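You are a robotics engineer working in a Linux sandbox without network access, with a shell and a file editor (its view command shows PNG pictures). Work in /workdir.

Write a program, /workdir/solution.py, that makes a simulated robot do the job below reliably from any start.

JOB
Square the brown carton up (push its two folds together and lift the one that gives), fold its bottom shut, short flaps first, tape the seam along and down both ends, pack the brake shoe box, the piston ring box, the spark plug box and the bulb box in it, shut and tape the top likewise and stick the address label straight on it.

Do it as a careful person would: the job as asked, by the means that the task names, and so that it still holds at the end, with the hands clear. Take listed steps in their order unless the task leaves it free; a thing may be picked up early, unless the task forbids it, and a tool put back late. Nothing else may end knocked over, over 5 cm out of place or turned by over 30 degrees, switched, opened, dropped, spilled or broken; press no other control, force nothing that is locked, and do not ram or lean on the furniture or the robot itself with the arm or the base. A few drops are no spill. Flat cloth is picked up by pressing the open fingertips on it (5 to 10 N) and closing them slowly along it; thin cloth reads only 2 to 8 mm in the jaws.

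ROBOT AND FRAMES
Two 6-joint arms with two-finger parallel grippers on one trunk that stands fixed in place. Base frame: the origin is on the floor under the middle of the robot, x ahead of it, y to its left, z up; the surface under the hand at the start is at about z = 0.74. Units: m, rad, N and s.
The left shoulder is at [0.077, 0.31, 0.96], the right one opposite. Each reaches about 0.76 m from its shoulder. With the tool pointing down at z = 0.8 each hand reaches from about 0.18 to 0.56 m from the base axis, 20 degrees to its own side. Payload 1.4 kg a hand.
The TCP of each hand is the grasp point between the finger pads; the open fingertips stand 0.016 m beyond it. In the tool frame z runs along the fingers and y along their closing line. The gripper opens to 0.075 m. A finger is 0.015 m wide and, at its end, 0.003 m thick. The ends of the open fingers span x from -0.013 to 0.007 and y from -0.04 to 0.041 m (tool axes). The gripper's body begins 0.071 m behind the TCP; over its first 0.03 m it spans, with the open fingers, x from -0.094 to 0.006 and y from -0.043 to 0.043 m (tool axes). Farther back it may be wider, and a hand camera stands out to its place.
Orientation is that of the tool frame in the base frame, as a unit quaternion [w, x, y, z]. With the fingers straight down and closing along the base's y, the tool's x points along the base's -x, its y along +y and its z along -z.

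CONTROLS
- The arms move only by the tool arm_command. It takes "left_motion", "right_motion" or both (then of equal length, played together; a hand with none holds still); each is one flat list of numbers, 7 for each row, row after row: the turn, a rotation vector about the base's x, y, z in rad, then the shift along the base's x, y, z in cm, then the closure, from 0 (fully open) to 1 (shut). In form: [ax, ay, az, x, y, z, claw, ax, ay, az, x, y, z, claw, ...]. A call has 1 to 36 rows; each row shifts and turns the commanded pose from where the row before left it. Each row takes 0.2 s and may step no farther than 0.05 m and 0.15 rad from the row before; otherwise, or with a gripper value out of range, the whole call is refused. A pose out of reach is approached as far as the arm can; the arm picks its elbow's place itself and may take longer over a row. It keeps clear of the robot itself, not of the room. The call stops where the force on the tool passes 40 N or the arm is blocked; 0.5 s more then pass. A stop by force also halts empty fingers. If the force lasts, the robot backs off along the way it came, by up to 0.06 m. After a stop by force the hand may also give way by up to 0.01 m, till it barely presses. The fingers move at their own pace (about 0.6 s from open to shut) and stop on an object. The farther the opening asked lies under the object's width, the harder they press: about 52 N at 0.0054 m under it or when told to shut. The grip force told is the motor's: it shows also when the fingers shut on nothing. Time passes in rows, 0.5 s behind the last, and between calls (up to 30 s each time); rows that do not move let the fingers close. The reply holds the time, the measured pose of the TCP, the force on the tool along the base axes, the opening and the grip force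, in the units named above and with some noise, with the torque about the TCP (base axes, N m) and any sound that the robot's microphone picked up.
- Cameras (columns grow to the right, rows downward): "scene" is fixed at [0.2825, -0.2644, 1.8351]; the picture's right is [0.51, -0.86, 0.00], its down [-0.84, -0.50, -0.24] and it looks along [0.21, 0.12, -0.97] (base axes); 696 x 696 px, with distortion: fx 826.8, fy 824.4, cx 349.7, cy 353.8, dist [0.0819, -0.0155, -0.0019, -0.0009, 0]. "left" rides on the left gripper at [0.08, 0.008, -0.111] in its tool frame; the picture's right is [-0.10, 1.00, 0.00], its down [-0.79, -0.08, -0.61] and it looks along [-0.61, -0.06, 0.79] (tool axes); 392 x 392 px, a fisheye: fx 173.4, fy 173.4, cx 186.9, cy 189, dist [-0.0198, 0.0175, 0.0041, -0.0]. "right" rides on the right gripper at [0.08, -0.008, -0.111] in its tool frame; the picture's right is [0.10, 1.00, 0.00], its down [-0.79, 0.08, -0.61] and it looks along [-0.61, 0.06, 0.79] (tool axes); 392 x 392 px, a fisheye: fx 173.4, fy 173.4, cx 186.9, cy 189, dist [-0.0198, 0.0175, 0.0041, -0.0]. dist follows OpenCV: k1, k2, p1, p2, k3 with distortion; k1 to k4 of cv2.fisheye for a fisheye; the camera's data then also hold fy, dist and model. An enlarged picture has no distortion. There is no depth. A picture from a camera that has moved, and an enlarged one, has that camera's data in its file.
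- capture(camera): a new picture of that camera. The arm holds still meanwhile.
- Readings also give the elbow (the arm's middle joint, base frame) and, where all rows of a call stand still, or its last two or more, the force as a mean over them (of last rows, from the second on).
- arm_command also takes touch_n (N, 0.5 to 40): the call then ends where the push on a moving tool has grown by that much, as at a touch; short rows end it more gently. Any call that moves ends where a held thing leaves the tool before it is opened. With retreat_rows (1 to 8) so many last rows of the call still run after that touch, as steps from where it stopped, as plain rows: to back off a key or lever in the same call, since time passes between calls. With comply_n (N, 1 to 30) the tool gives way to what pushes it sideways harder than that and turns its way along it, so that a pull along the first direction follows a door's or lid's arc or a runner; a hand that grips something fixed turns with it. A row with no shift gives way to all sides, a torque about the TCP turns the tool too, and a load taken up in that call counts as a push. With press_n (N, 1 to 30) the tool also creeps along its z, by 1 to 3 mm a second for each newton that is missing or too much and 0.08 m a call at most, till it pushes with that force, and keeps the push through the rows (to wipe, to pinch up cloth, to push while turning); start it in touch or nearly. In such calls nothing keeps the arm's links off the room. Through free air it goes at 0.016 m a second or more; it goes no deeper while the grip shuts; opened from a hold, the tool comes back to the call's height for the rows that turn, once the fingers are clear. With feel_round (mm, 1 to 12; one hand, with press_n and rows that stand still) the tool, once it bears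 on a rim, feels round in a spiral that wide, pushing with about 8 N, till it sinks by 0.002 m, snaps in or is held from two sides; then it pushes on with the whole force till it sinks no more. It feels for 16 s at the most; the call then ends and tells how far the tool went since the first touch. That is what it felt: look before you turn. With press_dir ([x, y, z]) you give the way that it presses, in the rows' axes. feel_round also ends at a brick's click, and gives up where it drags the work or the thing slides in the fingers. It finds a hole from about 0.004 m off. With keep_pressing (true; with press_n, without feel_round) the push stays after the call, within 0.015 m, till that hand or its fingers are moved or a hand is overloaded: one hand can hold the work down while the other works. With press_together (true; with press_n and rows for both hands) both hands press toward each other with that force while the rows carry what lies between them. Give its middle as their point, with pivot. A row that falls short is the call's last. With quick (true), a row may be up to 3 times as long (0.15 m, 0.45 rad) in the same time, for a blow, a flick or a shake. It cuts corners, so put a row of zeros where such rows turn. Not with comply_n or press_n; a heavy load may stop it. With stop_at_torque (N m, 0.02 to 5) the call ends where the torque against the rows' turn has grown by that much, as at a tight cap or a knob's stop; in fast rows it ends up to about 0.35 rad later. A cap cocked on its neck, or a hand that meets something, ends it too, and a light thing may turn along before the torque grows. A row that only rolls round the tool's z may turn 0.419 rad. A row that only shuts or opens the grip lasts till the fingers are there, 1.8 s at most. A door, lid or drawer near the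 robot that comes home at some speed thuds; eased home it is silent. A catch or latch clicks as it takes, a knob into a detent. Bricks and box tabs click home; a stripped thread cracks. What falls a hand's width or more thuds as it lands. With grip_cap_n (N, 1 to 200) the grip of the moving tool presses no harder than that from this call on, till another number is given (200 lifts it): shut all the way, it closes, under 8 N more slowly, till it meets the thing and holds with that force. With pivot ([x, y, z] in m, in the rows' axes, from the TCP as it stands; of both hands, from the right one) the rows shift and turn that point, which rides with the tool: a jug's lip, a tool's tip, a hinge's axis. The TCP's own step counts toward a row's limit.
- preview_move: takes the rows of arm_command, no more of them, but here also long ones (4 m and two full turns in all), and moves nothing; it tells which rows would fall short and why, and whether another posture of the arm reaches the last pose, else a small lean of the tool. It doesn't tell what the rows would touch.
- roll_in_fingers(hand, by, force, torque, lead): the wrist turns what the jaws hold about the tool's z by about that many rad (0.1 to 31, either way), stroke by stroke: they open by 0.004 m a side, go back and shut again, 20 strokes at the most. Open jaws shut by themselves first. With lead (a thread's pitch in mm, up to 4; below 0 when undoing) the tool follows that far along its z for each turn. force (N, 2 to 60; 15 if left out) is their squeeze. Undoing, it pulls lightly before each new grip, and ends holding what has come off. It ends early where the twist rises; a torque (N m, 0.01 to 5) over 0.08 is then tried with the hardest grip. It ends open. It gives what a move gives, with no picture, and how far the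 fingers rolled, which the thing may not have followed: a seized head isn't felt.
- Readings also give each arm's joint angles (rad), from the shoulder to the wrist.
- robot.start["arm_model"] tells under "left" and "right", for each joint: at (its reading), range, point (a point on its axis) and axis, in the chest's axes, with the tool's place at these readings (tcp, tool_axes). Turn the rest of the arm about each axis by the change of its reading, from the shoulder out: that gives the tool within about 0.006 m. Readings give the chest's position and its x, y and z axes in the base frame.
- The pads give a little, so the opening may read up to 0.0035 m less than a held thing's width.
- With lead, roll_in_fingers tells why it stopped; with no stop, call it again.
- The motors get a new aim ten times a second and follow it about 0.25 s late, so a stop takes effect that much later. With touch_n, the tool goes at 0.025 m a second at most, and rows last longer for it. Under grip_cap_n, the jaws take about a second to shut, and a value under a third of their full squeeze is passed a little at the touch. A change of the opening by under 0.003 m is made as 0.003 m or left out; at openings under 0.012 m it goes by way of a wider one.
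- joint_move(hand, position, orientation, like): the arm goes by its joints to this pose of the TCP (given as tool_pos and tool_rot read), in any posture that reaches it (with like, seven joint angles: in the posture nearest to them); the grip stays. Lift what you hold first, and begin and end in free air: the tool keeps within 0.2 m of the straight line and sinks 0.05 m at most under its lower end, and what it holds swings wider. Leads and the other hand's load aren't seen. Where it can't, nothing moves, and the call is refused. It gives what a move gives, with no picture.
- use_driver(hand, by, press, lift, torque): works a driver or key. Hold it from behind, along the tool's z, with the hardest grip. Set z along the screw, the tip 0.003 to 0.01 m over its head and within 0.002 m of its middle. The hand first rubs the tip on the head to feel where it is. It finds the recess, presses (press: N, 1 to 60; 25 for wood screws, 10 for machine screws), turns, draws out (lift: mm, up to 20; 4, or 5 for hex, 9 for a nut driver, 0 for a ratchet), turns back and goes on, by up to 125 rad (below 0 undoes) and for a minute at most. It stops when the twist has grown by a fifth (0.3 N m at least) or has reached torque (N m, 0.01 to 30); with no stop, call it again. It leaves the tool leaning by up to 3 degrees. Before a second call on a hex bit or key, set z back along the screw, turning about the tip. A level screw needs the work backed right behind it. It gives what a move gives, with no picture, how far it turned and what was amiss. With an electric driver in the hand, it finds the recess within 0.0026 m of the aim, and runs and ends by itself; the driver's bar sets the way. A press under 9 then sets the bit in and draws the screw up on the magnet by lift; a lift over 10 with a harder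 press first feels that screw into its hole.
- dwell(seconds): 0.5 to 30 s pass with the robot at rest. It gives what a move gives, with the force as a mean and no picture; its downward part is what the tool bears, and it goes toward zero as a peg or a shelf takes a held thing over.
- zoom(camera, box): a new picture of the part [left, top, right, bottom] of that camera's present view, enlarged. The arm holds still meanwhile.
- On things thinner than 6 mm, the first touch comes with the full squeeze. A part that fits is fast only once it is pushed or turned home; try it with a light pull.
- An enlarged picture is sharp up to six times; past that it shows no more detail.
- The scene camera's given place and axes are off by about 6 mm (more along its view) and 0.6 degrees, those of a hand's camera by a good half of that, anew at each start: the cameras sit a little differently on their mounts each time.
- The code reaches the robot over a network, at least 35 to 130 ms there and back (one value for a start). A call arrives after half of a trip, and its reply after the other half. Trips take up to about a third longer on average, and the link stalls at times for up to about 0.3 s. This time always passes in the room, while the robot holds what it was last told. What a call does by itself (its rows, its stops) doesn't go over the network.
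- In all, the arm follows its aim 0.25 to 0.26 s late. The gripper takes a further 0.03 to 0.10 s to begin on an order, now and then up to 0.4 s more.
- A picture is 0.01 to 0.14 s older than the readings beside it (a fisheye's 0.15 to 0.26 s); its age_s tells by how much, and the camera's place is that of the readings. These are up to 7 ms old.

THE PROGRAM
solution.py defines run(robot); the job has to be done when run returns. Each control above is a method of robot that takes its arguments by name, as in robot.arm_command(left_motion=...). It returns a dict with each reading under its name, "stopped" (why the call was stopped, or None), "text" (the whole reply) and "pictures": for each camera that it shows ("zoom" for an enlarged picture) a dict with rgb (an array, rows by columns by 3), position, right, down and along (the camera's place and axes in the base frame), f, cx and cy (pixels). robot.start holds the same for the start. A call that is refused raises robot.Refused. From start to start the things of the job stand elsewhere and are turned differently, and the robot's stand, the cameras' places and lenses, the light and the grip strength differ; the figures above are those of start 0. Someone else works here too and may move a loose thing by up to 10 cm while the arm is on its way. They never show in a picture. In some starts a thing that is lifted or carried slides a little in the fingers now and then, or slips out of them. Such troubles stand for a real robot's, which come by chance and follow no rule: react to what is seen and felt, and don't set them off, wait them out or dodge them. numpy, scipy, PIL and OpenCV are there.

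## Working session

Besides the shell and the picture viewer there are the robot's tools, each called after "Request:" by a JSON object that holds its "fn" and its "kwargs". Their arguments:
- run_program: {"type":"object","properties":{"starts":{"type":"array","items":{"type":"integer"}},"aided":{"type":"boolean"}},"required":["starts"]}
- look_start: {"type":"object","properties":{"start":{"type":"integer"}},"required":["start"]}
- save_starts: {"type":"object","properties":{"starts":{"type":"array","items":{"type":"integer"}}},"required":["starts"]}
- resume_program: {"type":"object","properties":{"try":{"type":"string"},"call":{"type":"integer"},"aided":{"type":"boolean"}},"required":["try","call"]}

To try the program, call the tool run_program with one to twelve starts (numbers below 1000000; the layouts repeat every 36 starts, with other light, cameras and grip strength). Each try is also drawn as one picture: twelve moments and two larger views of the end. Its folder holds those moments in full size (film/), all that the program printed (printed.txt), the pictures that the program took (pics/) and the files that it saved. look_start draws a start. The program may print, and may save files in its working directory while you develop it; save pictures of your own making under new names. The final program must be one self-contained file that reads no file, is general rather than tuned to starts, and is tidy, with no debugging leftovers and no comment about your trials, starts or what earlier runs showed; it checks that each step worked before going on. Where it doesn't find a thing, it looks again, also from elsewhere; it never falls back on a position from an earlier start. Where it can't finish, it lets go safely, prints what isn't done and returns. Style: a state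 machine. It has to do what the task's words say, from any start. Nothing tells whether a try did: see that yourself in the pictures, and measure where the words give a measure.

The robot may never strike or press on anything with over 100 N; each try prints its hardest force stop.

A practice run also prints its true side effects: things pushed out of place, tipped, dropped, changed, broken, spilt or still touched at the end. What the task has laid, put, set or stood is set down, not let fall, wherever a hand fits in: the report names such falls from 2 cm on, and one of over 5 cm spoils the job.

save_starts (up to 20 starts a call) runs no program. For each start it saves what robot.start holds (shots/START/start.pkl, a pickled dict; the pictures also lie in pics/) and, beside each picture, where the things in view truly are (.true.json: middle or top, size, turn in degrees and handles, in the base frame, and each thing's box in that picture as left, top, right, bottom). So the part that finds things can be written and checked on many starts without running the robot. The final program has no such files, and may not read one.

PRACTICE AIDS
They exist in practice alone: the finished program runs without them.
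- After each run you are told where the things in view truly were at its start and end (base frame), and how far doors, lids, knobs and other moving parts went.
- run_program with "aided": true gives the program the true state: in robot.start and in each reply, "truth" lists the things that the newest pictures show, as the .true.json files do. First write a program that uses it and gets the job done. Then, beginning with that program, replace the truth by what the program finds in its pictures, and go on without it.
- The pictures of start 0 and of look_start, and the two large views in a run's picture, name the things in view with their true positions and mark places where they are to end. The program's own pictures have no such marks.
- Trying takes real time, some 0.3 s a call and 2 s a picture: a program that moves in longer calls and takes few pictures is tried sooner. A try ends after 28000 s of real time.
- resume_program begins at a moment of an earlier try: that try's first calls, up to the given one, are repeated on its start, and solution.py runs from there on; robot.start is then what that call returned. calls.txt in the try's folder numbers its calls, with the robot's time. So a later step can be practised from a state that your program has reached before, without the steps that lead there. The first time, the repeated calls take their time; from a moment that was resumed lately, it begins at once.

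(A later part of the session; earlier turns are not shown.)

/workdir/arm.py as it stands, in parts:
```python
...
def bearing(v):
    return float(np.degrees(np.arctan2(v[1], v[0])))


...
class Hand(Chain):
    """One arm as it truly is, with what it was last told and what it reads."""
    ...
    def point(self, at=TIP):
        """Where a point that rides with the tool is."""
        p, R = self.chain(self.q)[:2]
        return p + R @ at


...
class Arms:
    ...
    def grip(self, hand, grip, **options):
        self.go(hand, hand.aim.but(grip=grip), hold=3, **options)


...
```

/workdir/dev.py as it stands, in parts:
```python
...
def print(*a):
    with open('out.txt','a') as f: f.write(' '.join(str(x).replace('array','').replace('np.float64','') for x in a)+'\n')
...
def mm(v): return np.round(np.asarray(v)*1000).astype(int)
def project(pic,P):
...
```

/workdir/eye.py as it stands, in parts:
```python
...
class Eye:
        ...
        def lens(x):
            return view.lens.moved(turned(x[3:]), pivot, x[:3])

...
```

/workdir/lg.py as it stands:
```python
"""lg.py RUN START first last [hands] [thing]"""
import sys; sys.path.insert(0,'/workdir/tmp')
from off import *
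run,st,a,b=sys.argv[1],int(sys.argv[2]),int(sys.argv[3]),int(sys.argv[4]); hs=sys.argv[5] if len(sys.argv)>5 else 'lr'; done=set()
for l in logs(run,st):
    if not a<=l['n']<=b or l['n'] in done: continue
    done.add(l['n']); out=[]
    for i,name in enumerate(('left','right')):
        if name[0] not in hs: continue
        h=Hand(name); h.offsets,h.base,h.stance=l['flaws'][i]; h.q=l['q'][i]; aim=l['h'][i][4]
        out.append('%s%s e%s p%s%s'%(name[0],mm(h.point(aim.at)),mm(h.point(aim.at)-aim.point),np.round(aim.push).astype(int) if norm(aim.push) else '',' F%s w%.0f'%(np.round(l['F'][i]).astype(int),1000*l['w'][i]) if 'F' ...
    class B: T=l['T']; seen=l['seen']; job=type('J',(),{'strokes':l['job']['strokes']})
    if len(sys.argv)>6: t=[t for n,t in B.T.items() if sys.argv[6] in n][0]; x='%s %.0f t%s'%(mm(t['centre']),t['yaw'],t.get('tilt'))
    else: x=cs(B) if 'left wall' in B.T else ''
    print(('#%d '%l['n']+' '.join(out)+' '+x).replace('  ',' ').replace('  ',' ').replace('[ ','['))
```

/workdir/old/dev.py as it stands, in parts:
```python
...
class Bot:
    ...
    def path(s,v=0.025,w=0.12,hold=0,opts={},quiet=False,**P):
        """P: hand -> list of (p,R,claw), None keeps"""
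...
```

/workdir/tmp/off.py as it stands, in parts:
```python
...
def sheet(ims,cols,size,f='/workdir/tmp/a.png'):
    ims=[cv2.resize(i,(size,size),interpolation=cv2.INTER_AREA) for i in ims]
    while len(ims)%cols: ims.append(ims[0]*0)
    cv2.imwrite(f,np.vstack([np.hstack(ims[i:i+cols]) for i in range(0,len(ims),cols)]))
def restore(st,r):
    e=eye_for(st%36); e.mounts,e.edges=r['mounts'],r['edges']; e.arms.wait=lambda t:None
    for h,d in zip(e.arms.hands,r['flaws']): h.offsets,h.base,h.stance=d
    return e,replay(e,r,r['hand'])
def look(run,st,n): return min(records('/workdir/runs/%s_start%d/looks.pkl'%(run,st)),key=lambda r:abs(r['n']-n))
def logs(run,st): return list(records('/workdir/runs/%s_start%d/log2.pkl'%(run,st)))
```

```bash
cd /workdir && python3 lg.py 116 56 1082 1110 lr | cut -c1-190; python3 lg.py 116 44 761 766 lr | cut -c1-190; python3 lg.py 116 44 795 804 lr | cut -c1-190
```

```text
#1082 l[221 499 1002] e[1 -1 2] p F[2 0 2] w64 r[217 -500 999] e[-3 0 -1] p F[2 0 0] w62 C [432 -86 792] y197 p180 bt=52? ft=53? lt=88 rt=88?
#1083 l[396 53 886] e[-6 5 -15] p F[0 -1 1] w40 r[216 -500 1000] e[-4 0 0] p F[2 -1 0] w62 C [432 -85 792] y197 p180 bt=52 ft=53 lt=88 rt=88
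#1084 l[446 20 895] e[7 -1 13] p F[-4 2 3] w39 r[216 -500 1000] e[-4 0 0] p F[1 -1 2] w62 C [452 -111 792] y192 p180 bt=52 ft=57 lt=88 rt=88
#1085 l[447 18 894] e[7 -3 12] p F[-4 4 2] w2 r[216 -500 1000] e[-4 0 0] p F[1 -1 0] w62 C [453 -112 792] y191 p180 bt=53 ft=53 lt=88 rt=88
#1086 l[390 29 892] e[6 -2 10] p F[4 -2 -3] w2 r[216 -500 1000] e[-4 0 0] p F[2 -1 1] w62 C [423 -95 792] y203 p180 bt=56 ft=53 lt=88 rt=88
#1087 l[389 27 894] e[5 -3 11] p F[4 -2 -2] w40 r[216 -500 1000] e[-4 0 0] p F[2 0 1] w62 C [423 -95 792] y203 p180 bt=53 ft=53 lt=88 rt=88
#1088 l[344 53 920] e[6 -8 15] p F[3 -2 -1] w40 r[216 -500 1000] e[-4 0 0] p F[2 -1 0] w62 C [423 -95 792] y203 p180 bt=53 ft=53 lt=88 rt=88
#1089 l[219 502 998] e[-1 2 -2] p F[-1 -2 -3] w40 r[216 -499 999] e[-4 1 -1] p F[0 -1 0] w62 C [423 -96 792] y203 p180 bt=53? ft=53 lt=88 rt=88?
#1090 l[219 502 998] e[-1 2 -2] p F[-1 -2 -3] w40 r[216 -499 999] e[-4 1 -1] p F[0 -1 0] w62 C [423 -96 792] y203 p180 bt=53? ft=53 lt=88 rt=88?
#1091 l[372 44 885] e[-10 9 -16] p F[1 0 0] w40 r[216 -499 999] e[-4 1 -1] p F[1 -1 1] w62 C [423 -95 792] y203 p180 bt=53 ft=53 lt=88 rt=88
#1092 l[429 11 895] e[8 1 13] p F[-5 3 2] w40 r[216 -499 999] e[-4 1 -1] p F[1 0 1] w62 C [446 -119 792] y196 p180 bt=53 ft=59 lt=88 rt=88
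#1093 l[430 8 895] e[9 -3 13] p F[-4 4 0] w3 r[216 -499 999] e[-4 1 -1] p F[1 -1 1] w62 C [446 -120 792] y196 p180 bt=52 ft=53 lt=88 rt=88
#1094 l[393 27 893] e[9 -4 10] p F[4 -2 -3] w2 r[216 -499 999] e[-4 1 -1] p F[1 1 0] w62 C [428 -96 792] y203 p180 bt=56 ft=53 lt=88 rt=88
#1095 l[392 24 896] e[8 -6 13] p F[2 -3 -2] w40 r[216 -499 999] e[-4 1 -1] p F[0 -1 0] w62 C [428 -96 792] y203 p180 bt=53 ft=53 lt=88 rt=88
#1096 l[347 54 926] e[9 -7 20] p F[2 -2 -1] w40 r[215 -499 999] e[-5 1 -1] p F[2 0 0] w62 C [428 -96 792] y203 p180 bt=53 ft=53 lt=88 rt=88
#1097 l[220 504 999] e[0 4 -1] p F[-1 -3 -3] w40 r[215 -499 999] e[-5 1 -1] p F[0 0 0] w62 C [428 -96 792] y203 p180 bt=53? ft=53 lt=88 rt=88?
#1098 l[220 504 999] e[0 4 -1] p F[-1 -3 -3] w40 r[215 -499 999] e[-5 1 -1] p F[0 0 0] w62 C [428 -96 792] y203 p180 bt=53? ft=53 lt=88 rt=88?
#1099 l[380 39 886] e[-5 7 -16] p F[0 0 0] w40 r[215 -499 999] e[-5 1 -1] p F[1 -1 1] w62 C [428 -96 792] y203 p180 bt=53 ft=53 lt=88 rt=88
#1100 l[430 11 895] e[5 2 12] p F[-4 2 2] w40 r[215 -499 999] e[-5 1 -1] p F[0 -1 0] w62 C [451 -118 792] y197 p180 bt=53 ft=56 lt=88 rt=88
#1101 l[431 8 895] e[6 -1 13] p F[-4 2 3] w2 r[215 -499 999] e[-5 1 -1] p F[0 -1 0] w62 C [452 -118 792] y197 p180 bt=54 ft=53 lt=88 rt=88
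#1102 l[388 25 895] e[5 -5 13] p F[3 -2 -3] w2 r[215 -499 999] e[-5 1 -1] p F[1 -1 0] w62 C [428 -97 792] y205 p180 bt=54 ft=53 lt=88 rt=88
#1103 l[388 24 897] e[4 -6 14] p F[2 -2 -3] w40 r[215 -499 999] e[-5 1 -1] p F[0 -1 1] w62 C [428 -97 792] y205 p180 bt=53 ft=53 lt=88 rt=88
#1104 l[341 55 924] e[3 -7 18] p F[2 -1 0] w40 r[215 -499 999] e[-5 1 -1] p F[1 0 0] w62 C [428 -97 792] y205 p180 bt=53 ft=53 lt=88 rt=88
#1105 l[219 502 999] e[-1 2 -1] p F[0 -2 -3] w40 r[215 -498 999] e[-5 2 -1] p F[0 0 0] w62 C [428 -97 792] y205 p180 bt=53? ft=53 lt=88 rt=88?
#1106 l[219 502 999] e[-1 2 -1] p F[0 -2 -3] w40 r[215 -498 999] e[-5 2 -1] p F[0 0 0] w62 C [428 -97 792] y205 p180 bt=53? ft=53 lt=88 rt=88?
#1107 l[376 33 886] e[-5 4 -16] p F[1 0 1] w40 r[215 -498 999] e[-5 2 -1] p F[0 -1 0] w62 C [428 -97 792] y205 p180 bt=53 ft=53 lt=88 rt=88
#1108 l[428 9 896] e[7 1 14] p F[-4 3 2] w40 r[215 -498 999] e[-5 2 -1] p F[1 -1 0] w62 C [452 -119 792] y199 p180 bt=53 ft=56 lt=88 rt=88
#1109 l[429 5 897] e[7 -3 14] p F[-2 2 1] w0 r[215 -498 999] e[-5 2 -1] p F[1 -1 0] w62 C [455 -120 792] y197 p180 bt=53 ft=53 lt=88 rt=88
#1110 l[444 -8 898] e[3 -4 6] p F[0 0 -3] w12 r[215 -498 999] e[-5 2 -1] p F[0 0 0] w62 C [455 -120 792] y197 p180 bt=53 ft=53 lt=88 rt=88
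#761 l[218 500 1000] e[-2 0 0] p F[2 1 1] w63 r[221 -500 1004] e[1 0 4] p F[1 -1 3] w60 C [409 -43 792] y212 p178 bt=21? ft=53? lt=88? rt=88?
#762 l[342 84 883] e[-7 9 -16] p F[1 0 1] w40 r[219 -499 1002] e[-1 1 2] p F[2 -2 2] w60 C [411 -42 792] y212 p180 bt=21 ft=53 lt=88 rt=88
#763 l[396 55 894] e[4 -3 12] p F[-4 3 3] w40 r[218 -499 1002] e[-2 1 2] p F[2 -2 2] w60 C [434 -62 792] y207 p180 bt=21 ft=58 lt=89 rt=88
#764 l[397 49 896] e[5 -8 14] p F[-3 2 1] w0 r[218 -499 1002] e[-2 1 2] p F[2 -1 2] w60 C [436 -62 792] y206 p180 bt=21 ft=53 lt=88 rt=88
#765 l[412 38 895] e[1 -4 4] p F[-1 1 -1] w12 r[218 -499 1002] e[-2 1 2] p F[1 0 1] w60 C [436 -62 792] y206 p180 bt=21 ft=53 lt=88 rt=88
#766 l[411 41 957] e[0 -1 6] p F[0 1 -3] w12 r[218 -499 1002] e[-2 1 2] p F[3 -2 2] w60 C [436 -62 792] y206 p180 bt=21 ft=53 lt=88 rt=88
#795 l[321 58 896] e[-1 2 -4] p F[0 1 1] w40 r[220 -499 1000] e[0 1 0] p F[0 0 0] w75 C [395 -78 792] y199 p180 bt=26 ft=47 lt=88 rt=88
#796 l[316 0 882] e[-4 0 0] p F[-3 2 2] w40 r[220 -499 1000] e[0 1 0] p F[-1 -2 1] w75 C [395 -78 792] y199 p180 bt=25 ft=47 lt=88 rt=88
#797 l[322 -2 881] e[2 -1 -1] p F[-3 3 0] w3 r[220 -499 1000] e[0 1 0] p F[0 -1 1] w75 C [394 -78 792] y199 p180 bt=25 ft=44 lt=88 rt=88
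#798 l[362 4 898] e[30 0 36] p[0 0 -3] F[-6 9 21] w5 r[220 -499 1000] e[0 1 0] p F[0 -1 2] w75 C [418 -78 810] y202 p167 bt=26 ft=48 lt=88 rt=88
#799 l[363 4 899] e[31 1 37] p[0 0 -3] F[-6 8 21] w5 r[377 -117 908] e[-4 1 -1] p F[1 1 2] w50 C [418 -78 810] y202 p167 bt=26 ft=48 lt=88 rt=88
#800 l[363 4 898] e[31 0 36] p[0 0 -3] F[-9 8 19] w5 r[373 -119 883] e[-7 -2 13] p[2 1 -6] F[-9 -6 23] w49 C [417 -78 810] y202 p167 bt=26 ft=48 lt=88 rt=88
#801 l[357 1 897] e[25 -3 31] p F[0 0 4] w16 r[371 -121 871] e[-9 -4 1] p[2 1 -6] F[-6 -3 14] w50 C [427 -78 801] y200 p174 bt=28 ft=37 lt=88 rt=88
#802 l[372 64 887] e[30 -8 12] p F[2 0 0] w18 r[370 -117 856] e[-11 1 -13] p[2 1 -6] F[1 1 1] w50 C [427 -23 794] y192 p179 bt=28 ft=41 lt=88 rt=88
#803 l[352 72 871] e[10 0 -4] p F[1 0 -2] w16 r[366 -121 843] e[-19 -5 -9] p[0 0 -18] F[-4 2 23] w50 C [411 -17 794] y196 p179 bt=28 ft=62 lt=89 rt=88
#804 l[487 37 911] e[-6 4 -8] p F[1 0 1] w75 r[369 -118 841] e[-16 -2 -10] p[0 0 -18] F[-2 1 21] w50 C [412 -16 792] y196 p180 bt=28 ft=85 lt=89 rt=89
```

```bash
cd /workdir && for s in 39 46 49; do echo "--- $s"; awk '/== label/{p=1} p' runs/116_start$s/out.txt | cut -c1-150; done; python3 lg.py 116 39 868 882 lr "address label" | cut -c1-170; python3 lg.py 116 46 750 760 lr "address label"| cut -c1-170
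```

```text
--- 39
== label #863 t1795 r66
 #864 B[387 -81] y22 90/90/90/90 q0.9 1.0 e[-5  5] -0 C [392 -86 792] y22 p180 bt=90 ft=90? lt=90? rt=90
 #873 label [598  51 815] e[-4  4  0] -0
  #878 stopped in row 2 (left hand): the force on the tool passed i [-7.  3.  5.] [-1.  0. -0.]
label: a move was cut short: stopped in row 2 (left hand): the force on the tool passed its limit at 40 N (the readings are from after the 
 #887 B[387 -81] y22 90/90/90/90 q0.9 1.0 e[-5  5] -0 C [392 -86 792] y22 p180 bt=90 ft=90? lt=90? rt=90
== label #887 t1832 r67
 #888 B[387 -81] y22 90/90/90/90 q0.9 1.0 e[-5  5] -0 C [392 -86 792] y22 p180 bt=90 ft=90? lt=90? rt=90
 #897 label [598  51 815] e[-4  4  0] -1
  #900 stopped in row 2 (left hand): the force on the tool passed i [ 2.  0. -0.] [-0.  0. -1.]
label: a move was cut short: stopped in row 2 (left hand): the force on the tool passed its limit at 40 N (the readings are from after the 
 #909 B[387 -81] y22 90/90/90/90 q0.8 1.0 e[-5  5] -0 C [392 -86 792] y22 p180 bt=90 ft=90? lt=90? rt=90
== label #909 t1864 r68
 #910 B[387 -81] y22 90/90/90/90 q0.8 1.0 e[-5  5] -0 C [392 -86 792] y22 p180 bt=90 ft=90? lt=90? rt=90
 #918 label [606  48 815] e[-4  3  0] -1
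 #926 B[387 -81] y22 90/90/90/90 q0.9 0.9 e[-5  5] -1 C [392 -86 792] y23 p180 bt=90 ft=90 lt=90 rt=90
 #926 label [ 353 -102  909] e[-4  7 -2] 0
  hanging [4 1 0] 2
== smooth #933 t1912 r69
 #947 B[385 -80] y21 90/90/90/90 q0.9 0.8 e[-5  5] -0 C [390 -85 792] y21 p180 bt=90 ft=90? lt=89? rt=89
 #947 label [343 -98 848] e[-7  5  3] -0
== end #947 t1962
--- 46
== label #749 t1586 r59
 #750 B[388 -74] y24 90/90/90/90 q0.9 1.0 e[-2 -4] 0 C [389 -70 792] y23 p180 bt=90 ft=90? lt=90? rt=90
 #754 label [584  95 815] e[-1 -5  0] -0
  #759 stopped in row 2 (left hand): the force on the tool passed i [-3.  1.  3.] [-0. -1.  1.]
label: a move was cut short: stopped in row 2 (left hand): the force on the tool passed its limit at 40 N (the readings are from after the 
 #768 B[388 -74] y24 90/90/90/90 q0.9 1.0 e[-2 -4] 0 C [390 -70 792] y23 p180 bt=90? ft=90? lt=90? rt=90
== label #768 t1616 r60
 #769 B[388 -74] y24 90/90/90/90 q0.8 1.0 e[-2 -4] 0 C [390 -70 792] y23 p180 bt=90? ft=90? lt=90? rt=90
 #773 label [584  95 815] e[-1 -4  0] 0
 #785 B[387 -74] y24 90/90/90/90 q0.9 0.9 e[-2 -4] 0 C [390 -70 792] y23 p180 bt=90 ft=90 lt=90 rt=90
 #785 label [349 -92 908] e[-2 -2 -1] 1
  hanging [0 3 0] 1
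== smooth #792 t1663 r61
 #806 B[386 -73] y23 90/90/90/90 q0.8 0.8 e[-2 -4] 0 C [388 -69 792] y23 p180 bt=90? ft=90? lt=90? rt=90
 #806 label [350 -95 848] e[-2 -4  3] 0
== end #806 t1714
--- 49
== label #760 t1640 r59
 #761 B[385 -76] y23 90/90/90/90 q0.7 1.0 e[-13   1] -0 C [398 -77 792] y23 p180 bt=90 ft=90? lt=90? rt=90
 #767 label [614 175 815] e[-12   0   0] 0
 #785 B[386 -78] y23 90/90/90/90 q0.8 1.0 e[-12  -1] -0 C [398 -77 792] y24 p180 bt=90 ft=90 lt=90 rt=90
 #785 label None None
  hanging None None
 #786 label [614 175 815] e[-12   1   0] 0
label: the label is still on its feeder
 #795 B[385 -76] y23 90/90/90/90 q0.7 1.0 e[-13   1] -0 C [398 -77 792] y23 p180 bt=90? ft=90? lt=90? rt=90
== label #795 t1691 r61
 #796 B[385 -76] y23 90/90/90/90 q0.7 1.0 e[-13   1] 0 C [398 -76 793] y23 p179 bt=90? ft=90? lt=90? rt=90
 #805 label [614 175 815] e[-12   1   0] 0
 #818 B[386 -78] y23 90/90/90/90 q0.7 1.0 e[-12  -1] -0 C [398 -77 792] y24 p180 bt=90 ft=90 lt=90 rt=90
 #818 label [348 -96 907] e[-11   4  -2] 1
  hanging [1 3 0] 2
== smooth #825 t1743 r63
 #839 B[382 -76] y22 90/90/90/90 q0.7 0.8 e[-13   0] -0 C [395 -76 792] y22 p180 bt=90 ft=90? lt=89? rt=89
 #839 label [347 -97 848] e[-13   1   3] -1
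== end #839 t1794
#868 l[531 77 822] e[6 4 3] p F[-3 1 2] w24 r[218 -500 1002] e[-2 0 2] p F[2 -1 1] w60 [602 47 815] -107 t0
#869 l[530 77 821] e[5 4 2] p F[-4 2 1] w24 r[218 -500 1002] e[-2 0 2] p F[1 0 1] w60 [602 47 815] -107 t0
#870 l[523 73 816] e[-2 0 -3] p F[1 0 1] w24 r[218 -500 1002] e[-2 0 2] p F[1 -1 2] w60 [602 47 815] -107 t0
#871 l[523 73 816] e[-2 0 -3] p F[1 0 1] w24 r[218 -500 1002] e[-2 0 2] p F[1 -1 2] w60 [602 47 815] -107 t0
#872 l[525 76 819] e[0 2 0] p F[2 -1 -2] w24 r[218 -500 1002] e[-2 0 2] p F[2 -1 2] w60 [602 47 815] -107 t0
#873 l[525 76 819] e[0 2 0] p F[2 -1 -2] w24 r[218 -500 1002] e[-2 0 2] p F[2 -1 2] w60 [602 47 815] -107 t0
#874 l[553 65 820] e[-5 1 5] p F[-17 10 11] w24 r[218 -500 1002] e[-2 0 2] p F[1 -2 2] w60 [602 47 815] -107 t0
#875 l[553 64 820] e[-5 1 5] p F[-17 9 10] w24 r[218 -500 1002] e[-2 0 2] p F[0 -1 2] w60 [602 47 815] -107 t0
#876 l[553 62 819] e[-6 -1 4] p F[-25 14 16] w24 r[218 -500 1002] e[-2 0 2] p F[2 -1 2] w60 [602 47 815] -107 t0
#877 l[553 62 819] e[-6 -1 4] p F[-26 15 18] w24 r[218 -500 1002] e[-2 0 2] p F[1 -2 2] w60 [602 47 816] -106 t0
#878 l[553 62 822] e[0 0 0] p F[-7 3 5] w24 r[218 -500 1002] e[-2 0 2] p F[-1 0 0] w60 [602 47 816] -106 t0
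#879 l[555 62 827] e[2 -1 5] p F[-6 3 3] w36 r[218 -500 1002] e[-2 0 2] p F[0 1 0] w60 [602 47 816] -106 t0
#880 l[502 80 842] e[-1 1 -8] p F[2 0 -3] w36 r[218 -500 1002] e[-2 0 2] p F[0 0 0] w60 [602 47 815] -106 t0
#882 l[501 80 841] e[-1 1 -9] p F[-1 0 0] w36 r[218 -501 1003] e[0 -1 1] p F[2 -1 1] w72 [602 47 815] -106 t0
#750 l[217 498 999] e[-3 -2 -1] p F[1 2 0] w52 r[220 -498 1004] e[0 2 4] p F[2 0 2] w60 [585 100 815] -90 t0
#751 l[217 498 999] e[-3 -2 -1] p F[1 2 0] w52 r[220 -498 1004] e[0 2 4] p F[2 0 2] w60 [585 100 815] -90 t0
#752 l[503 92 809] e[-5 -3 -10] p F[-2 1 2] w24 r[220 -499 1002] e[0 1 2] p F[2 0 2] w60 [585 100 815] -90 t0
#753 l[509 95 819] e[1 -1 0] p F[-1 1 3] w24 r[220 -499 1002] e[0 1 2] p F[2 -1 2] w60 [585 100 815] -90 t0
#754 l[509 95 819] e[1 -1 0] p F[-1 1 3] w24 r[220 -499 1002] e[0 1 2] p F[2 -1 2] w60 [585 100 815] -90 t0
#755 l[544 93 819] e[1 -2 4] p F[-4 0 3] w24 r[219 -499 1001] e[-1 1 1] p F[2 0 1] w60 [585 100 815] -90 t0
#756 l[544 93 818] e[1 -2 3] p F[-4 1 2] w24 r[219 -499 1001] e[-1 1 1] p F[2 -1 1] w60 [585 100 815] -90 t0
#757 l[544 96 816] e[1 0 1] p F[-3 1 3] w24 r[219 -499 1001] e[-1 1 1] p F[2 0 2] w60 [585 100 815] -90 t0
#758 l[544 96 816] e[1 1 1] p F[-3 1 2] w24 r[219 -499 1001] e[-1 1 1] p F[2 0 1] w60 [585 100 815] -90 t0
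#759 l[547 94 825] e[0 0 0] p F[-3 1 3] w0 r[220 -499 1002] e[0 1 2] p F[0 -1 1] w60 [588 99 824] -90 t0
#760 l[547 95 825] e[0 0 0] p F[-1 0 0] w12 r[220 -499 1002] e[0 1 2] p F[0 0 0] w60 [586 99 822] -90 t1
```

```bash
cd /workdir && python3 - <<'E'
import sys; sys.path.insert(0,'/workdir/tmp')
from off import *
for run,sts in ((116,(39,40,41,43,44,46,48,49,52,55)),(107,(0,1,2,11,14,17,18,21,23))):
  for st in sts:
    L=[l for l in logs(run,st) if l['job']['state']=='label']
    for a,l in zip(L,L[1:]):
        if l['job']['held'] and l['job']['held'][1]=='label' and not a['job']['held']:
            _,_,lab,(pitch,grip)=l['job']['held']; h=Hand('left'); h.offsets,h.base,h.stance=a['flaws'][0]; h.q=a['q'][0]; aim=a['h'][0][4]
            print(st,'#%d'%a['n'],'pitch',pitch,'skew %.0f'%bearing(grip[:,2]),'flip %.0f'%np.sign(grip[1,0]),'e',mm((h.point()-aim.point)@lab.R),'F',(a['F'][0]@lab.R).round(),'w%.1f'%(1000*a['w'][0]),'q',np.degrees(h.q).round())
E
grep -h "hanging" runs/116_start*/out.txt runs/107_start*/out.txt | tr '\n' ';'; python3 lg.py 116 49 766 784 l "address label" | cut -c1-150; python3 - <<'E'
import sys; sys.path.insert(0,'/workdir/tmp')
from off import *
ims=[]
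for st,n in ((39,873),(46,754),(49,767)):
    r=look(116,st,n); e,v=restore(st,r); im=cv2.imdecode(r['pic']['rgb'],1)[...,::-1]; u,w=v.lens.project(np.array(r['T']['address label']['centre'])-0.04*X).astype(int)
    ims.append(im[max(0,w-130):w+130,max(0,u-130):u+130])
sheet(ims,3,520)
E
```

```text
39 #921 pitch 30 skew 0 flip -1 e [3 0 8] F [-6.  1.  3.] w0.1 q [ 25.  39. 123. -49.  97.  92.]
40 #702 pitch 15 skew 0 flip -1 e [1 1 4] F [-2. -1.  0.] w0.3 q [ 21.  59. 103. -61. 100.  90.]
41 #790 pitch 20 skew 0 flip 1 e [ 4 -3  8] F [-5. -1.  5.] w0.4 q [ 25.  44. 138. -69. 120. -81.]
43 #710 pitch 10 skew 0 flip 1 e [3 2 9] F [-3. -2. -2.] w0.4 q [  1.  66.  91. -60.  61. -93.]
44 #1137 pitch 15 skew 0 flip -1 e [-2 -3  4] F [-3. -0.  2.] w0.4 q [ -4.  52. 126. -69.  67.  89.]
46 #780 pitch 30 skew 0 flip -1 e [ 5 -1 11] F [-2. -1. -0.] w0.0 q [ 25.  36. 129. -44. 110. 102.]
48 #878 pitch 10 skew 0 flip 1 e [-1  0  3] F [ 0. -1.  2.] w0.0 q [ 21.  61. 108. -70. 112. -85.]
49 #775 pitch 10 skew 0 flip -1 e [-2  1 -2] F [ 0. -1.  3.] w0.0 q [ -4.  58. 118. -74.  56.  86.]
49 #813 pitch 10 skew 0 flip -1 e [-1  1  2] F [ 2.  1. -2.] w0.0 q [ -4.  58. 118. -74.  55.  86.]
52 #790 pitch 10 skew 0 flip -1 e [-3 -1  5] F [ 4.  2. -5.] w0.3 q [-14.  57. 114. -67.  39.  83.]
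55 #744 pitch 15 skew 0 flip 1 e [2 0 7] F [-2.  1.  2.] w0.2 q [ 13.  54. 120. -70.  91. -90.]
0 #688 pitch 15 skew 0 flip 1 e [3 0 5] F [-1. -0. -0.] w0.2 q [ 15.  54. 117. -67.  91. -90.]
1 #828 pitch 25 skew 0 flip 1 e [2 2 9] F [-2.  1.  4.] w0.2 q [ 31.  55.  94. -21. 135. -63.]
2 #749 pitch 10 skew 0 flip 1 e [ 0 -1  2] F [-5.  2.  2.] w0.3 q [ 21.  58. 116. -64. 145. -76.]
11 #760 pitch 25 skew 0 flip 1 e [0 0 9] F [-1.  1.  4.] w0.3 q [ 36.  60.  77.   1. 150. -41.]
14 #728 pitch 10 skew 0 flip 1 e [-2 -3  1] F [ 1.  1. -4.] w0.1 q [-17.  56. 121. -74.  43. -98.]
17 #677 pitch 25 skew 0 flip -1 e [4 2 6] F [-4. -0.  4.] w0.2 q [-15.  33. 151. -73.  61.  77.]
18 #680 pitch 10 skew 0 flip 1 e [ 3 -1  5] F [-3. -1.  2.] w0.3 q [ 20.  65.  95. -61. 108. -86.]
21 #726 pitch 15 skew 0 flip -1 e [ 7 -1 13] F [-4.  1.  3.] w0.2 q [ 21.  53. 117. -70. 109.  98.]
23 #834 pitch 10 skew 0 flip 1 e [ 2 -1  2] F [-2.  1.  1.] w0.4 q [ 49.  58. 114. -67. 141. -82.]
  hanging [4 1 0] 2;  hanging [-1  8  0] 0;  hanging [7 3 0] 1;  hanging [1 4 0] -0;  hanging [ 6 -1  0] 1;  hanging [0 3 0] 1;  hanging [ 2 -4  0] -1;  hanging None None;  hanging [1 3 0] 2;  hanging [0 3 0] 1;  hanging [2 5 0] -0;  hanging [1 2 0] 1;  hanging [-3  2  0] -0;  hanging [-1  0  0] -1;  hanging [4 0 0] 1;  hanging [-1 -1  0] 1;  hanging [2 8 0] 0;  hanging [4 5 0] 0;  hanging [-2 -5  0] 1;  hanging [5 0 0] 2;#766 l[550 215 817] e[0 0 -2] p F[2 0 -3] w24 [626 175 815] -122 t0
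#767 l[550 215 817] e[0 0 -2] p F[2 0 -3] w24 [626 175 815] -122 t0
#768 l[586 200 826] e[6 3 11] p F[-2 0 2] w24 [626 175 815] -122 t0
#769 l[586 200 826] e[6 3 11] p F[-3 1 2] w24 [626 175 815] -122 t0
#770 l[585 200 825] e[5 3 10] p F[2 1 5] w24 [626 175 815] -122 t0
#771 l[585 200 825] e[5 3 10] p F[1 0 5] w24 [626 175 815] -122 t0
#772 l[584 199 825] e[4 3 10] p F[3 1 6] w24 [626 175 815] -122 t0
#773 l[584 199 825] e[4 3 10] p F[5 2 5] w24 [626 174 815] -122 t0
#774 l[584 199 824] e[4 2 9] p F[3 2 7] w23 [626 174 815] -122 t0
#775 l[579 198 813] e[-1 1 -2] p F[0 -1 3] w0 [626 174 816] -122 t0
#776 l[599 190 921] e[2 4 -4] p F[-2 1 -2] w0 [626 174 815] -122 t0
#777 l[335 -61 965] e[1 4 2] p F[3 -2 -3] w0 [626 174 815] -122 t0
#778 l[333 -60 924] e[-1 5 -5] p F[1 0 2] w0 [626 174 815] -122 t0
#779 l[334 -60 926] e[-1 4 -3] p F[1 0 3] w0 [626 174 815] -122 t0
#780 l[337 -67 932] e[3 -2 3] p F[-4 3 1] w0 [626 174 815] -122 t0
#781 l[337 -67 931] e[3 -2 3] p F[-3 3 2] w0 [626 174 815] -122 t0
#782 l[334 -63 926] e[0 2 -2] p F[-1 -1 3] w0 [626 174 815] -122 t0
#783 l[333 -63 926] e[-1 2 -3] p F[0 -1 2] w0 [626 174 815] -122 t0
#784 l[335 -66 931] e[0 -1 3] p F[0 1 -3] w0 [626 174 815] -122 t0
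```

View /workdir/tmp/a.png

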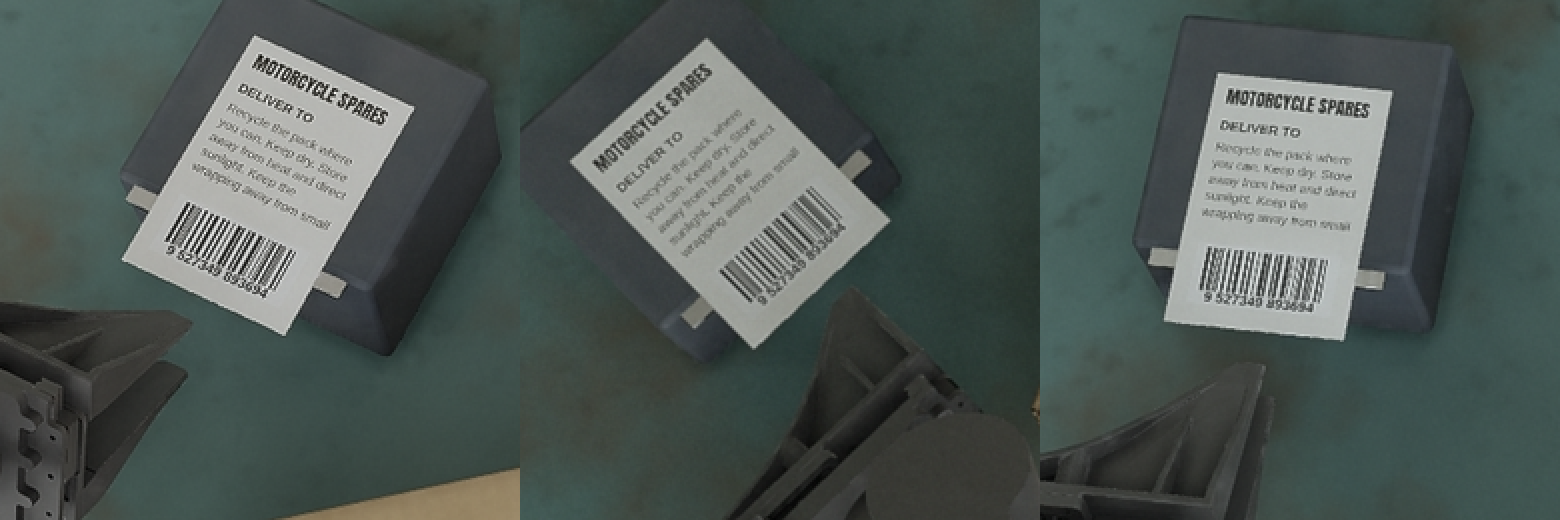

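```bash
cd /workdir && awk '/#5[89][0-9] t/{p=1} /== tape #6[5-9]|== tape #7/{p=0} p' runs/116_start46/out.txt | cut -c1-120 | grep -v "snap" | head -24; echo; grep -n -A14 "== right_up" runs/116_start39/out.txt | cut -c1-130 | head -24; python3 lg.py 116 39 266 285 r "gun" | cut -c1-120; python3 lg.py 116 56 384 392 r "gun" | cut -c1-120; grep -A8 "== square" runs/116_start56/out.txt | cut -c1-120 | head -16
```

```text
== turn #589 t1244 r46
 #592 B[389 -67] y19 90/90/90/90 q0.8 0.9 e[-2 -4] 0 C [390 -62 792] y199 p180 bt=90 ft=90 lt=90 rt=90
 #599 B[ 377 -113] y-49 90/90/90/90 q0.9 1.0 e[-2 -5] 1 C [ 380 -108  792] y130 p180 bt=90 ft=90? lt=89 rt=89?
 #602 B[ 377 -113] y-49 90/90/90/90 q0.9 1.0 e[-2 -5] 1 C [ 379 -108  792] y130 p180 bt=90 ft=90 lt=89 rt=89
 #609 B[ 392 -108] y-84 90/90/90/90 q0.9 1.0 e[-1 -5] 0 C [ 393 -104  792] y95 p180 bt=90 ft=90? lt=89 rt=89?
 #612 B[ 393 -108] y-85 90/90/90/90 q0.9 0.9 e[-1 -5] -0 C [ 394 -104  792] y95 p180 bt=90 ft=90 lt=89 rt=89
 #619 B[ 373 -116] y-133 90/90/90/90 q0.9 1.0 e[-1 -4] 0 C [ 374 -112  792] y47 p180 bt=90 ft=90? lt=89? rt=89
 #622 B[ 373 -115] y-133 90/90/90/90 q0.9 0.9 e[-2 -4] -0 C [ 374 -112  792] y47 p180 bt=90 ft=90 lt=89 rt=89
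 #629 B[386 -76] y-155 90/90/90/90 q0.9 1.0 e[-2 -4] 0 C [388 -72 792] y25 p180 bt=90 ft=90? lt=89? rt=89
 #632 B[386 -76] y-155 90/90/90/90 q0.9 1.0 e[-2 -4] 0 C [388 -72 792] y25 p180 bt=90 ft=90 lt=89 rt=89
 #639 B[387 -75] y-155 90/90/90/90 q0.9 1.0 e[-2 -4] 0 C [389 -71 792] y24 p180 bt=90 ft=90? lt=89? rt=89
 #642 B[387 -75] y-156 90/90/90/90 q0.9 1.0 e[-2 -4] 0 C [389 -71 792] y24 p180 bt=90 ft=90 lt=89 rt=89
 #649 B[387 -74] y-156 90/90/90/90 q0.9 1.0 e[-2 -4] 0 C [389 -70 792] y24 p180 bt=90 ft=90? lt=89? rt=89
turn: the carton does not turn
 #658 B[387 -74] y-156 90/90/90/90 q0.9 1.0 e[-2 -4] 0 C [389 -70 792] y24 p180 bt=90? ft=90? lt=89? rt=89
== turn #658 t1425 r52
 #661 B[387 -74] y-156 90/90/90/90 q0.9 1.0 e[-2 -4] 0 C [389 -70 792] y24 p180 bt=90 ft=90 lt=89 rt=89
 #668 B[387 -74] y-156 90/90/90/90 q0.9 1.0 e[-2 -4] 0 C [389 -69 792] y23 p180 bt=90? ft=90? lt=89? rt=89

67:== right_up #458 t990 r36
68- #461 T[452  11] y-8 90 q0.4 1.0 e[4 8] -5 C [447   5 848] y176 p90 r10 
69- #465 T[448  14] y-8 90 q0.4 1.0 e[4 5] -3 C [444   9 848] y174 p90 r11 
70-right_up: an aim lies beyond the joints of the left arm
71- #474 T[448  14] y-8 90 q0.4 1.0 e[4 6] -2 C [444   9 848] y174 p90 r11 
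72:== right_up #474 t1026 r37
73- #478 T[448  14] y-8 90 q0.4 1.0 e[2 9] -4 C [446   6 849] y176 p89 r10 
74- #486 B[383 -98] y19 9/0/2/2 q0.6 0.9 e[-5  5] -1 C [ 388 -103  792] y199 p180 
75-== pack #486 t1058 r39
76- #487 B[383 -98] y18 9/0/2/2 q0.6 0.9 e[-6  5] -1 C [ 388 -103  792] y199 p180 
77- #504 B[383 -98] y18 10/0/2/2 q0.5 0.9 e[-6  5] -1 C [ 388 -104  792] y200 p180 
78-== pack #510 t1103 r40
79- #512 B[368 -86] y19 2/0/0/2 q0.6 0.9 e[-6  6] -0 C [374 -92 792] y199 p180 
80- #522 B[369 -86] y19 -2/0/0/2 q0.7 0.9 e[-5  6] -1 C [373 -92 792] y199 p180 
81-== pack #528 t1144 r42
82- #530 B[373 -75] y20 2/0/0/0 q0.7 0.8 e[-5  7] -0 C [378 -81 792] y201 p180 
83-  #543 stopped in row 3 (left hand): the held thing left the tool;  [ 0.  0. -3.] [ 1. -2.  0.]
84-pack: a move was cut short: stopped in row 3 (left hand): the held thing left the tool; the commanded pose is now the measured 
85- #552 B[373 -75] y20 2/0/0/0 q0.7 0.8 e[-5  6] -1 C [378 -81 792] y201 p180 
86-== pack #552 t1182 r43
#266 r[378 -95 975] e[11 1 1] p F[-2 -2 -8] w22 [397 -142 1119] -35 t92
#267 r[448 -310 989] e[7 -9 -6] p F[-2 2 -10] w22 [471 -353 1135] -62 t90
#268 r[483 -501 1071] e[0 0 0] p F[1 0 1] w0 [471 -353 1135] -62 t90
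#269 r[483 -501 1071] e[0 0 0] p F[-1 0 1] w0 [471 -353 1135] -62 t90
#270 r[483 -501 1071] e[0 0 0] p F[0 0 0] w0 [471 -353 1135] -62 t90
#272 r[483 -501 1071] e[0 -1 0] p F[-2 2 -2] w12 [471 -353 1135] -62 t90
#273 r[431 -499 1102] e[0 -2 0] p F[3 -1 2] w12 [471 -353 1135] -62 t90
#275 r[431 -498 1101] e[0 -1 -1] p F[-1 1 -1] w12 [549 -581 769] 101 t0
#276 r[224 -499 1004] e[4 1 4] p F[2 0 2] w12 [549 -581 769] 101 t0
#277 r[224 -499 1004] e[4 1 4] p F[2 0 2] w12 [549 -581 769] 101 t0
#278 r[218 -499 1002] e[-2 1 2] p F[2 -2 1] w12 [549 -581 769] 101 t0
#279 r[218 -499 1002] e[-2 1 2] p F[2 -2 1] w12 [549 -581 769] 101 t0
#280 r[218 -499 1002] e[-2 1 2] p F[3 -1 1] w12 [549 -581 769] 101 t0
#281 r[218 -499 1002] e[-2 1 2] p F[3 -1 1] w12 [549 -581 769] 101 t0
#282 r[218 -499 1002] e[-2 1 2] p F[3 -1 1] w12 [549 -581 769] 101 t0
#283 r[522 -538 852] e[2 2 4] p F[-8 5 -2] w0 [549 -581 769] 101 t0
#284 r[473 -509 791] e[0 0 0] p F[-3 3 0] w0 [525 -557 769] 102 t0
#285 r[473 -509 791] e[0 0 0] p F[-3 2 1] w0 [525 -557 769] 102 t0
#384 r[216 -497 1004] e[-4 3 4] p F[2 1 2] w0 [621 -454 769] 115 t0
#385 r[216 -497 1004] e[-4 3 4] p F[2 1 2] w0 [621 -454 769] 115 t0
#386 r[596 -420 846] e[-5 3 -2] p F[-6 2 -1] w0 [621 -454 769] 115 t0
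#387 r[452 -443 847] e[1 -3 -1] p F[0 1 -3] w0 [595 -439 769] 125 t0
#388 r[224 -503 1009] e[4 -3 9] p F[1 0 3] w0 [595 -439 769] 125 t0
#389 r[224 -503 1009] e[4 -3 9] p F[1 0 3] w0 [595 -439 769] 125 t0
#390 r[570 -408 848] e[1 5 0] p F[-7 2 -1] w0 [595 -439 769] 125 t0
#391 r[540 -420 791] e[0 0 0] p F[-4 1 0] w0 [593 -440 769] 125 t0
#392 r[538 -419 792] e[-2 1 1] p F[-6 2 0] w0 [593 -440 769] 125 t0
== square #136 t260 r9
 #137 T[ 455 -166] y0 2 q0.7 1.0 e[ 5 -1] 0 C [ 450 -250  747] y-0 p90 th2 
 #140 T[ 455 -166] y0 2 q0.8 0.9 e[ 5 -1] 0 C [ 450 -250  747] y-0 p90 th2 
 #146 T[ 408 -134] y-3 2 q0.8 1.0 e[ 6 -1] -0 C [ 398 -218  747] y-3 p90 th2 
 #149 T[ 408 -134] y-3 2 q0.8 1.0 e[5 0] 0 C [ 398 -219  747] y-3 p90 th2 
 #175 T[ 447 -181] y6 75 q0.7 1.0 e[ 3 32] -0 C [ 445 -221  828] y7 p90 th85 
square: the carton does not stay square
 #184 T[ 448 -195] y7 79 q0.8 1.0 e[ 4 18] -0 C [ 445 -221  828] y7 p90 th85 
== square #184 t358 r12
 #185 T[ 448 -203] y7 81 q0.8 1.0 e[ 4 10] -0 C [ 445 -221  828] y7 p90 th85 
== stand #185 t358 r12
 #189 T[ 449 -208] y7 83 q0.8 1.0 e[5 5] -0 C [ 445 -221  829] y7 p90 th85 
 #197 B[ 382 -137] y16 -2/2/2/2 q0.5 0.9 e[6 0] -0 C [ 377 -137  876] y16 p0 
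== short_flaps #197 t396 r13
  #199 !limit right [0. 0. 0. 2. 0. 0.]
 #200 B[ 383 -138] y16 2/2/2/2 q0.6 0.9 e[ 6 -1] -0 C [ 377 -137  876] y16 p0 
```

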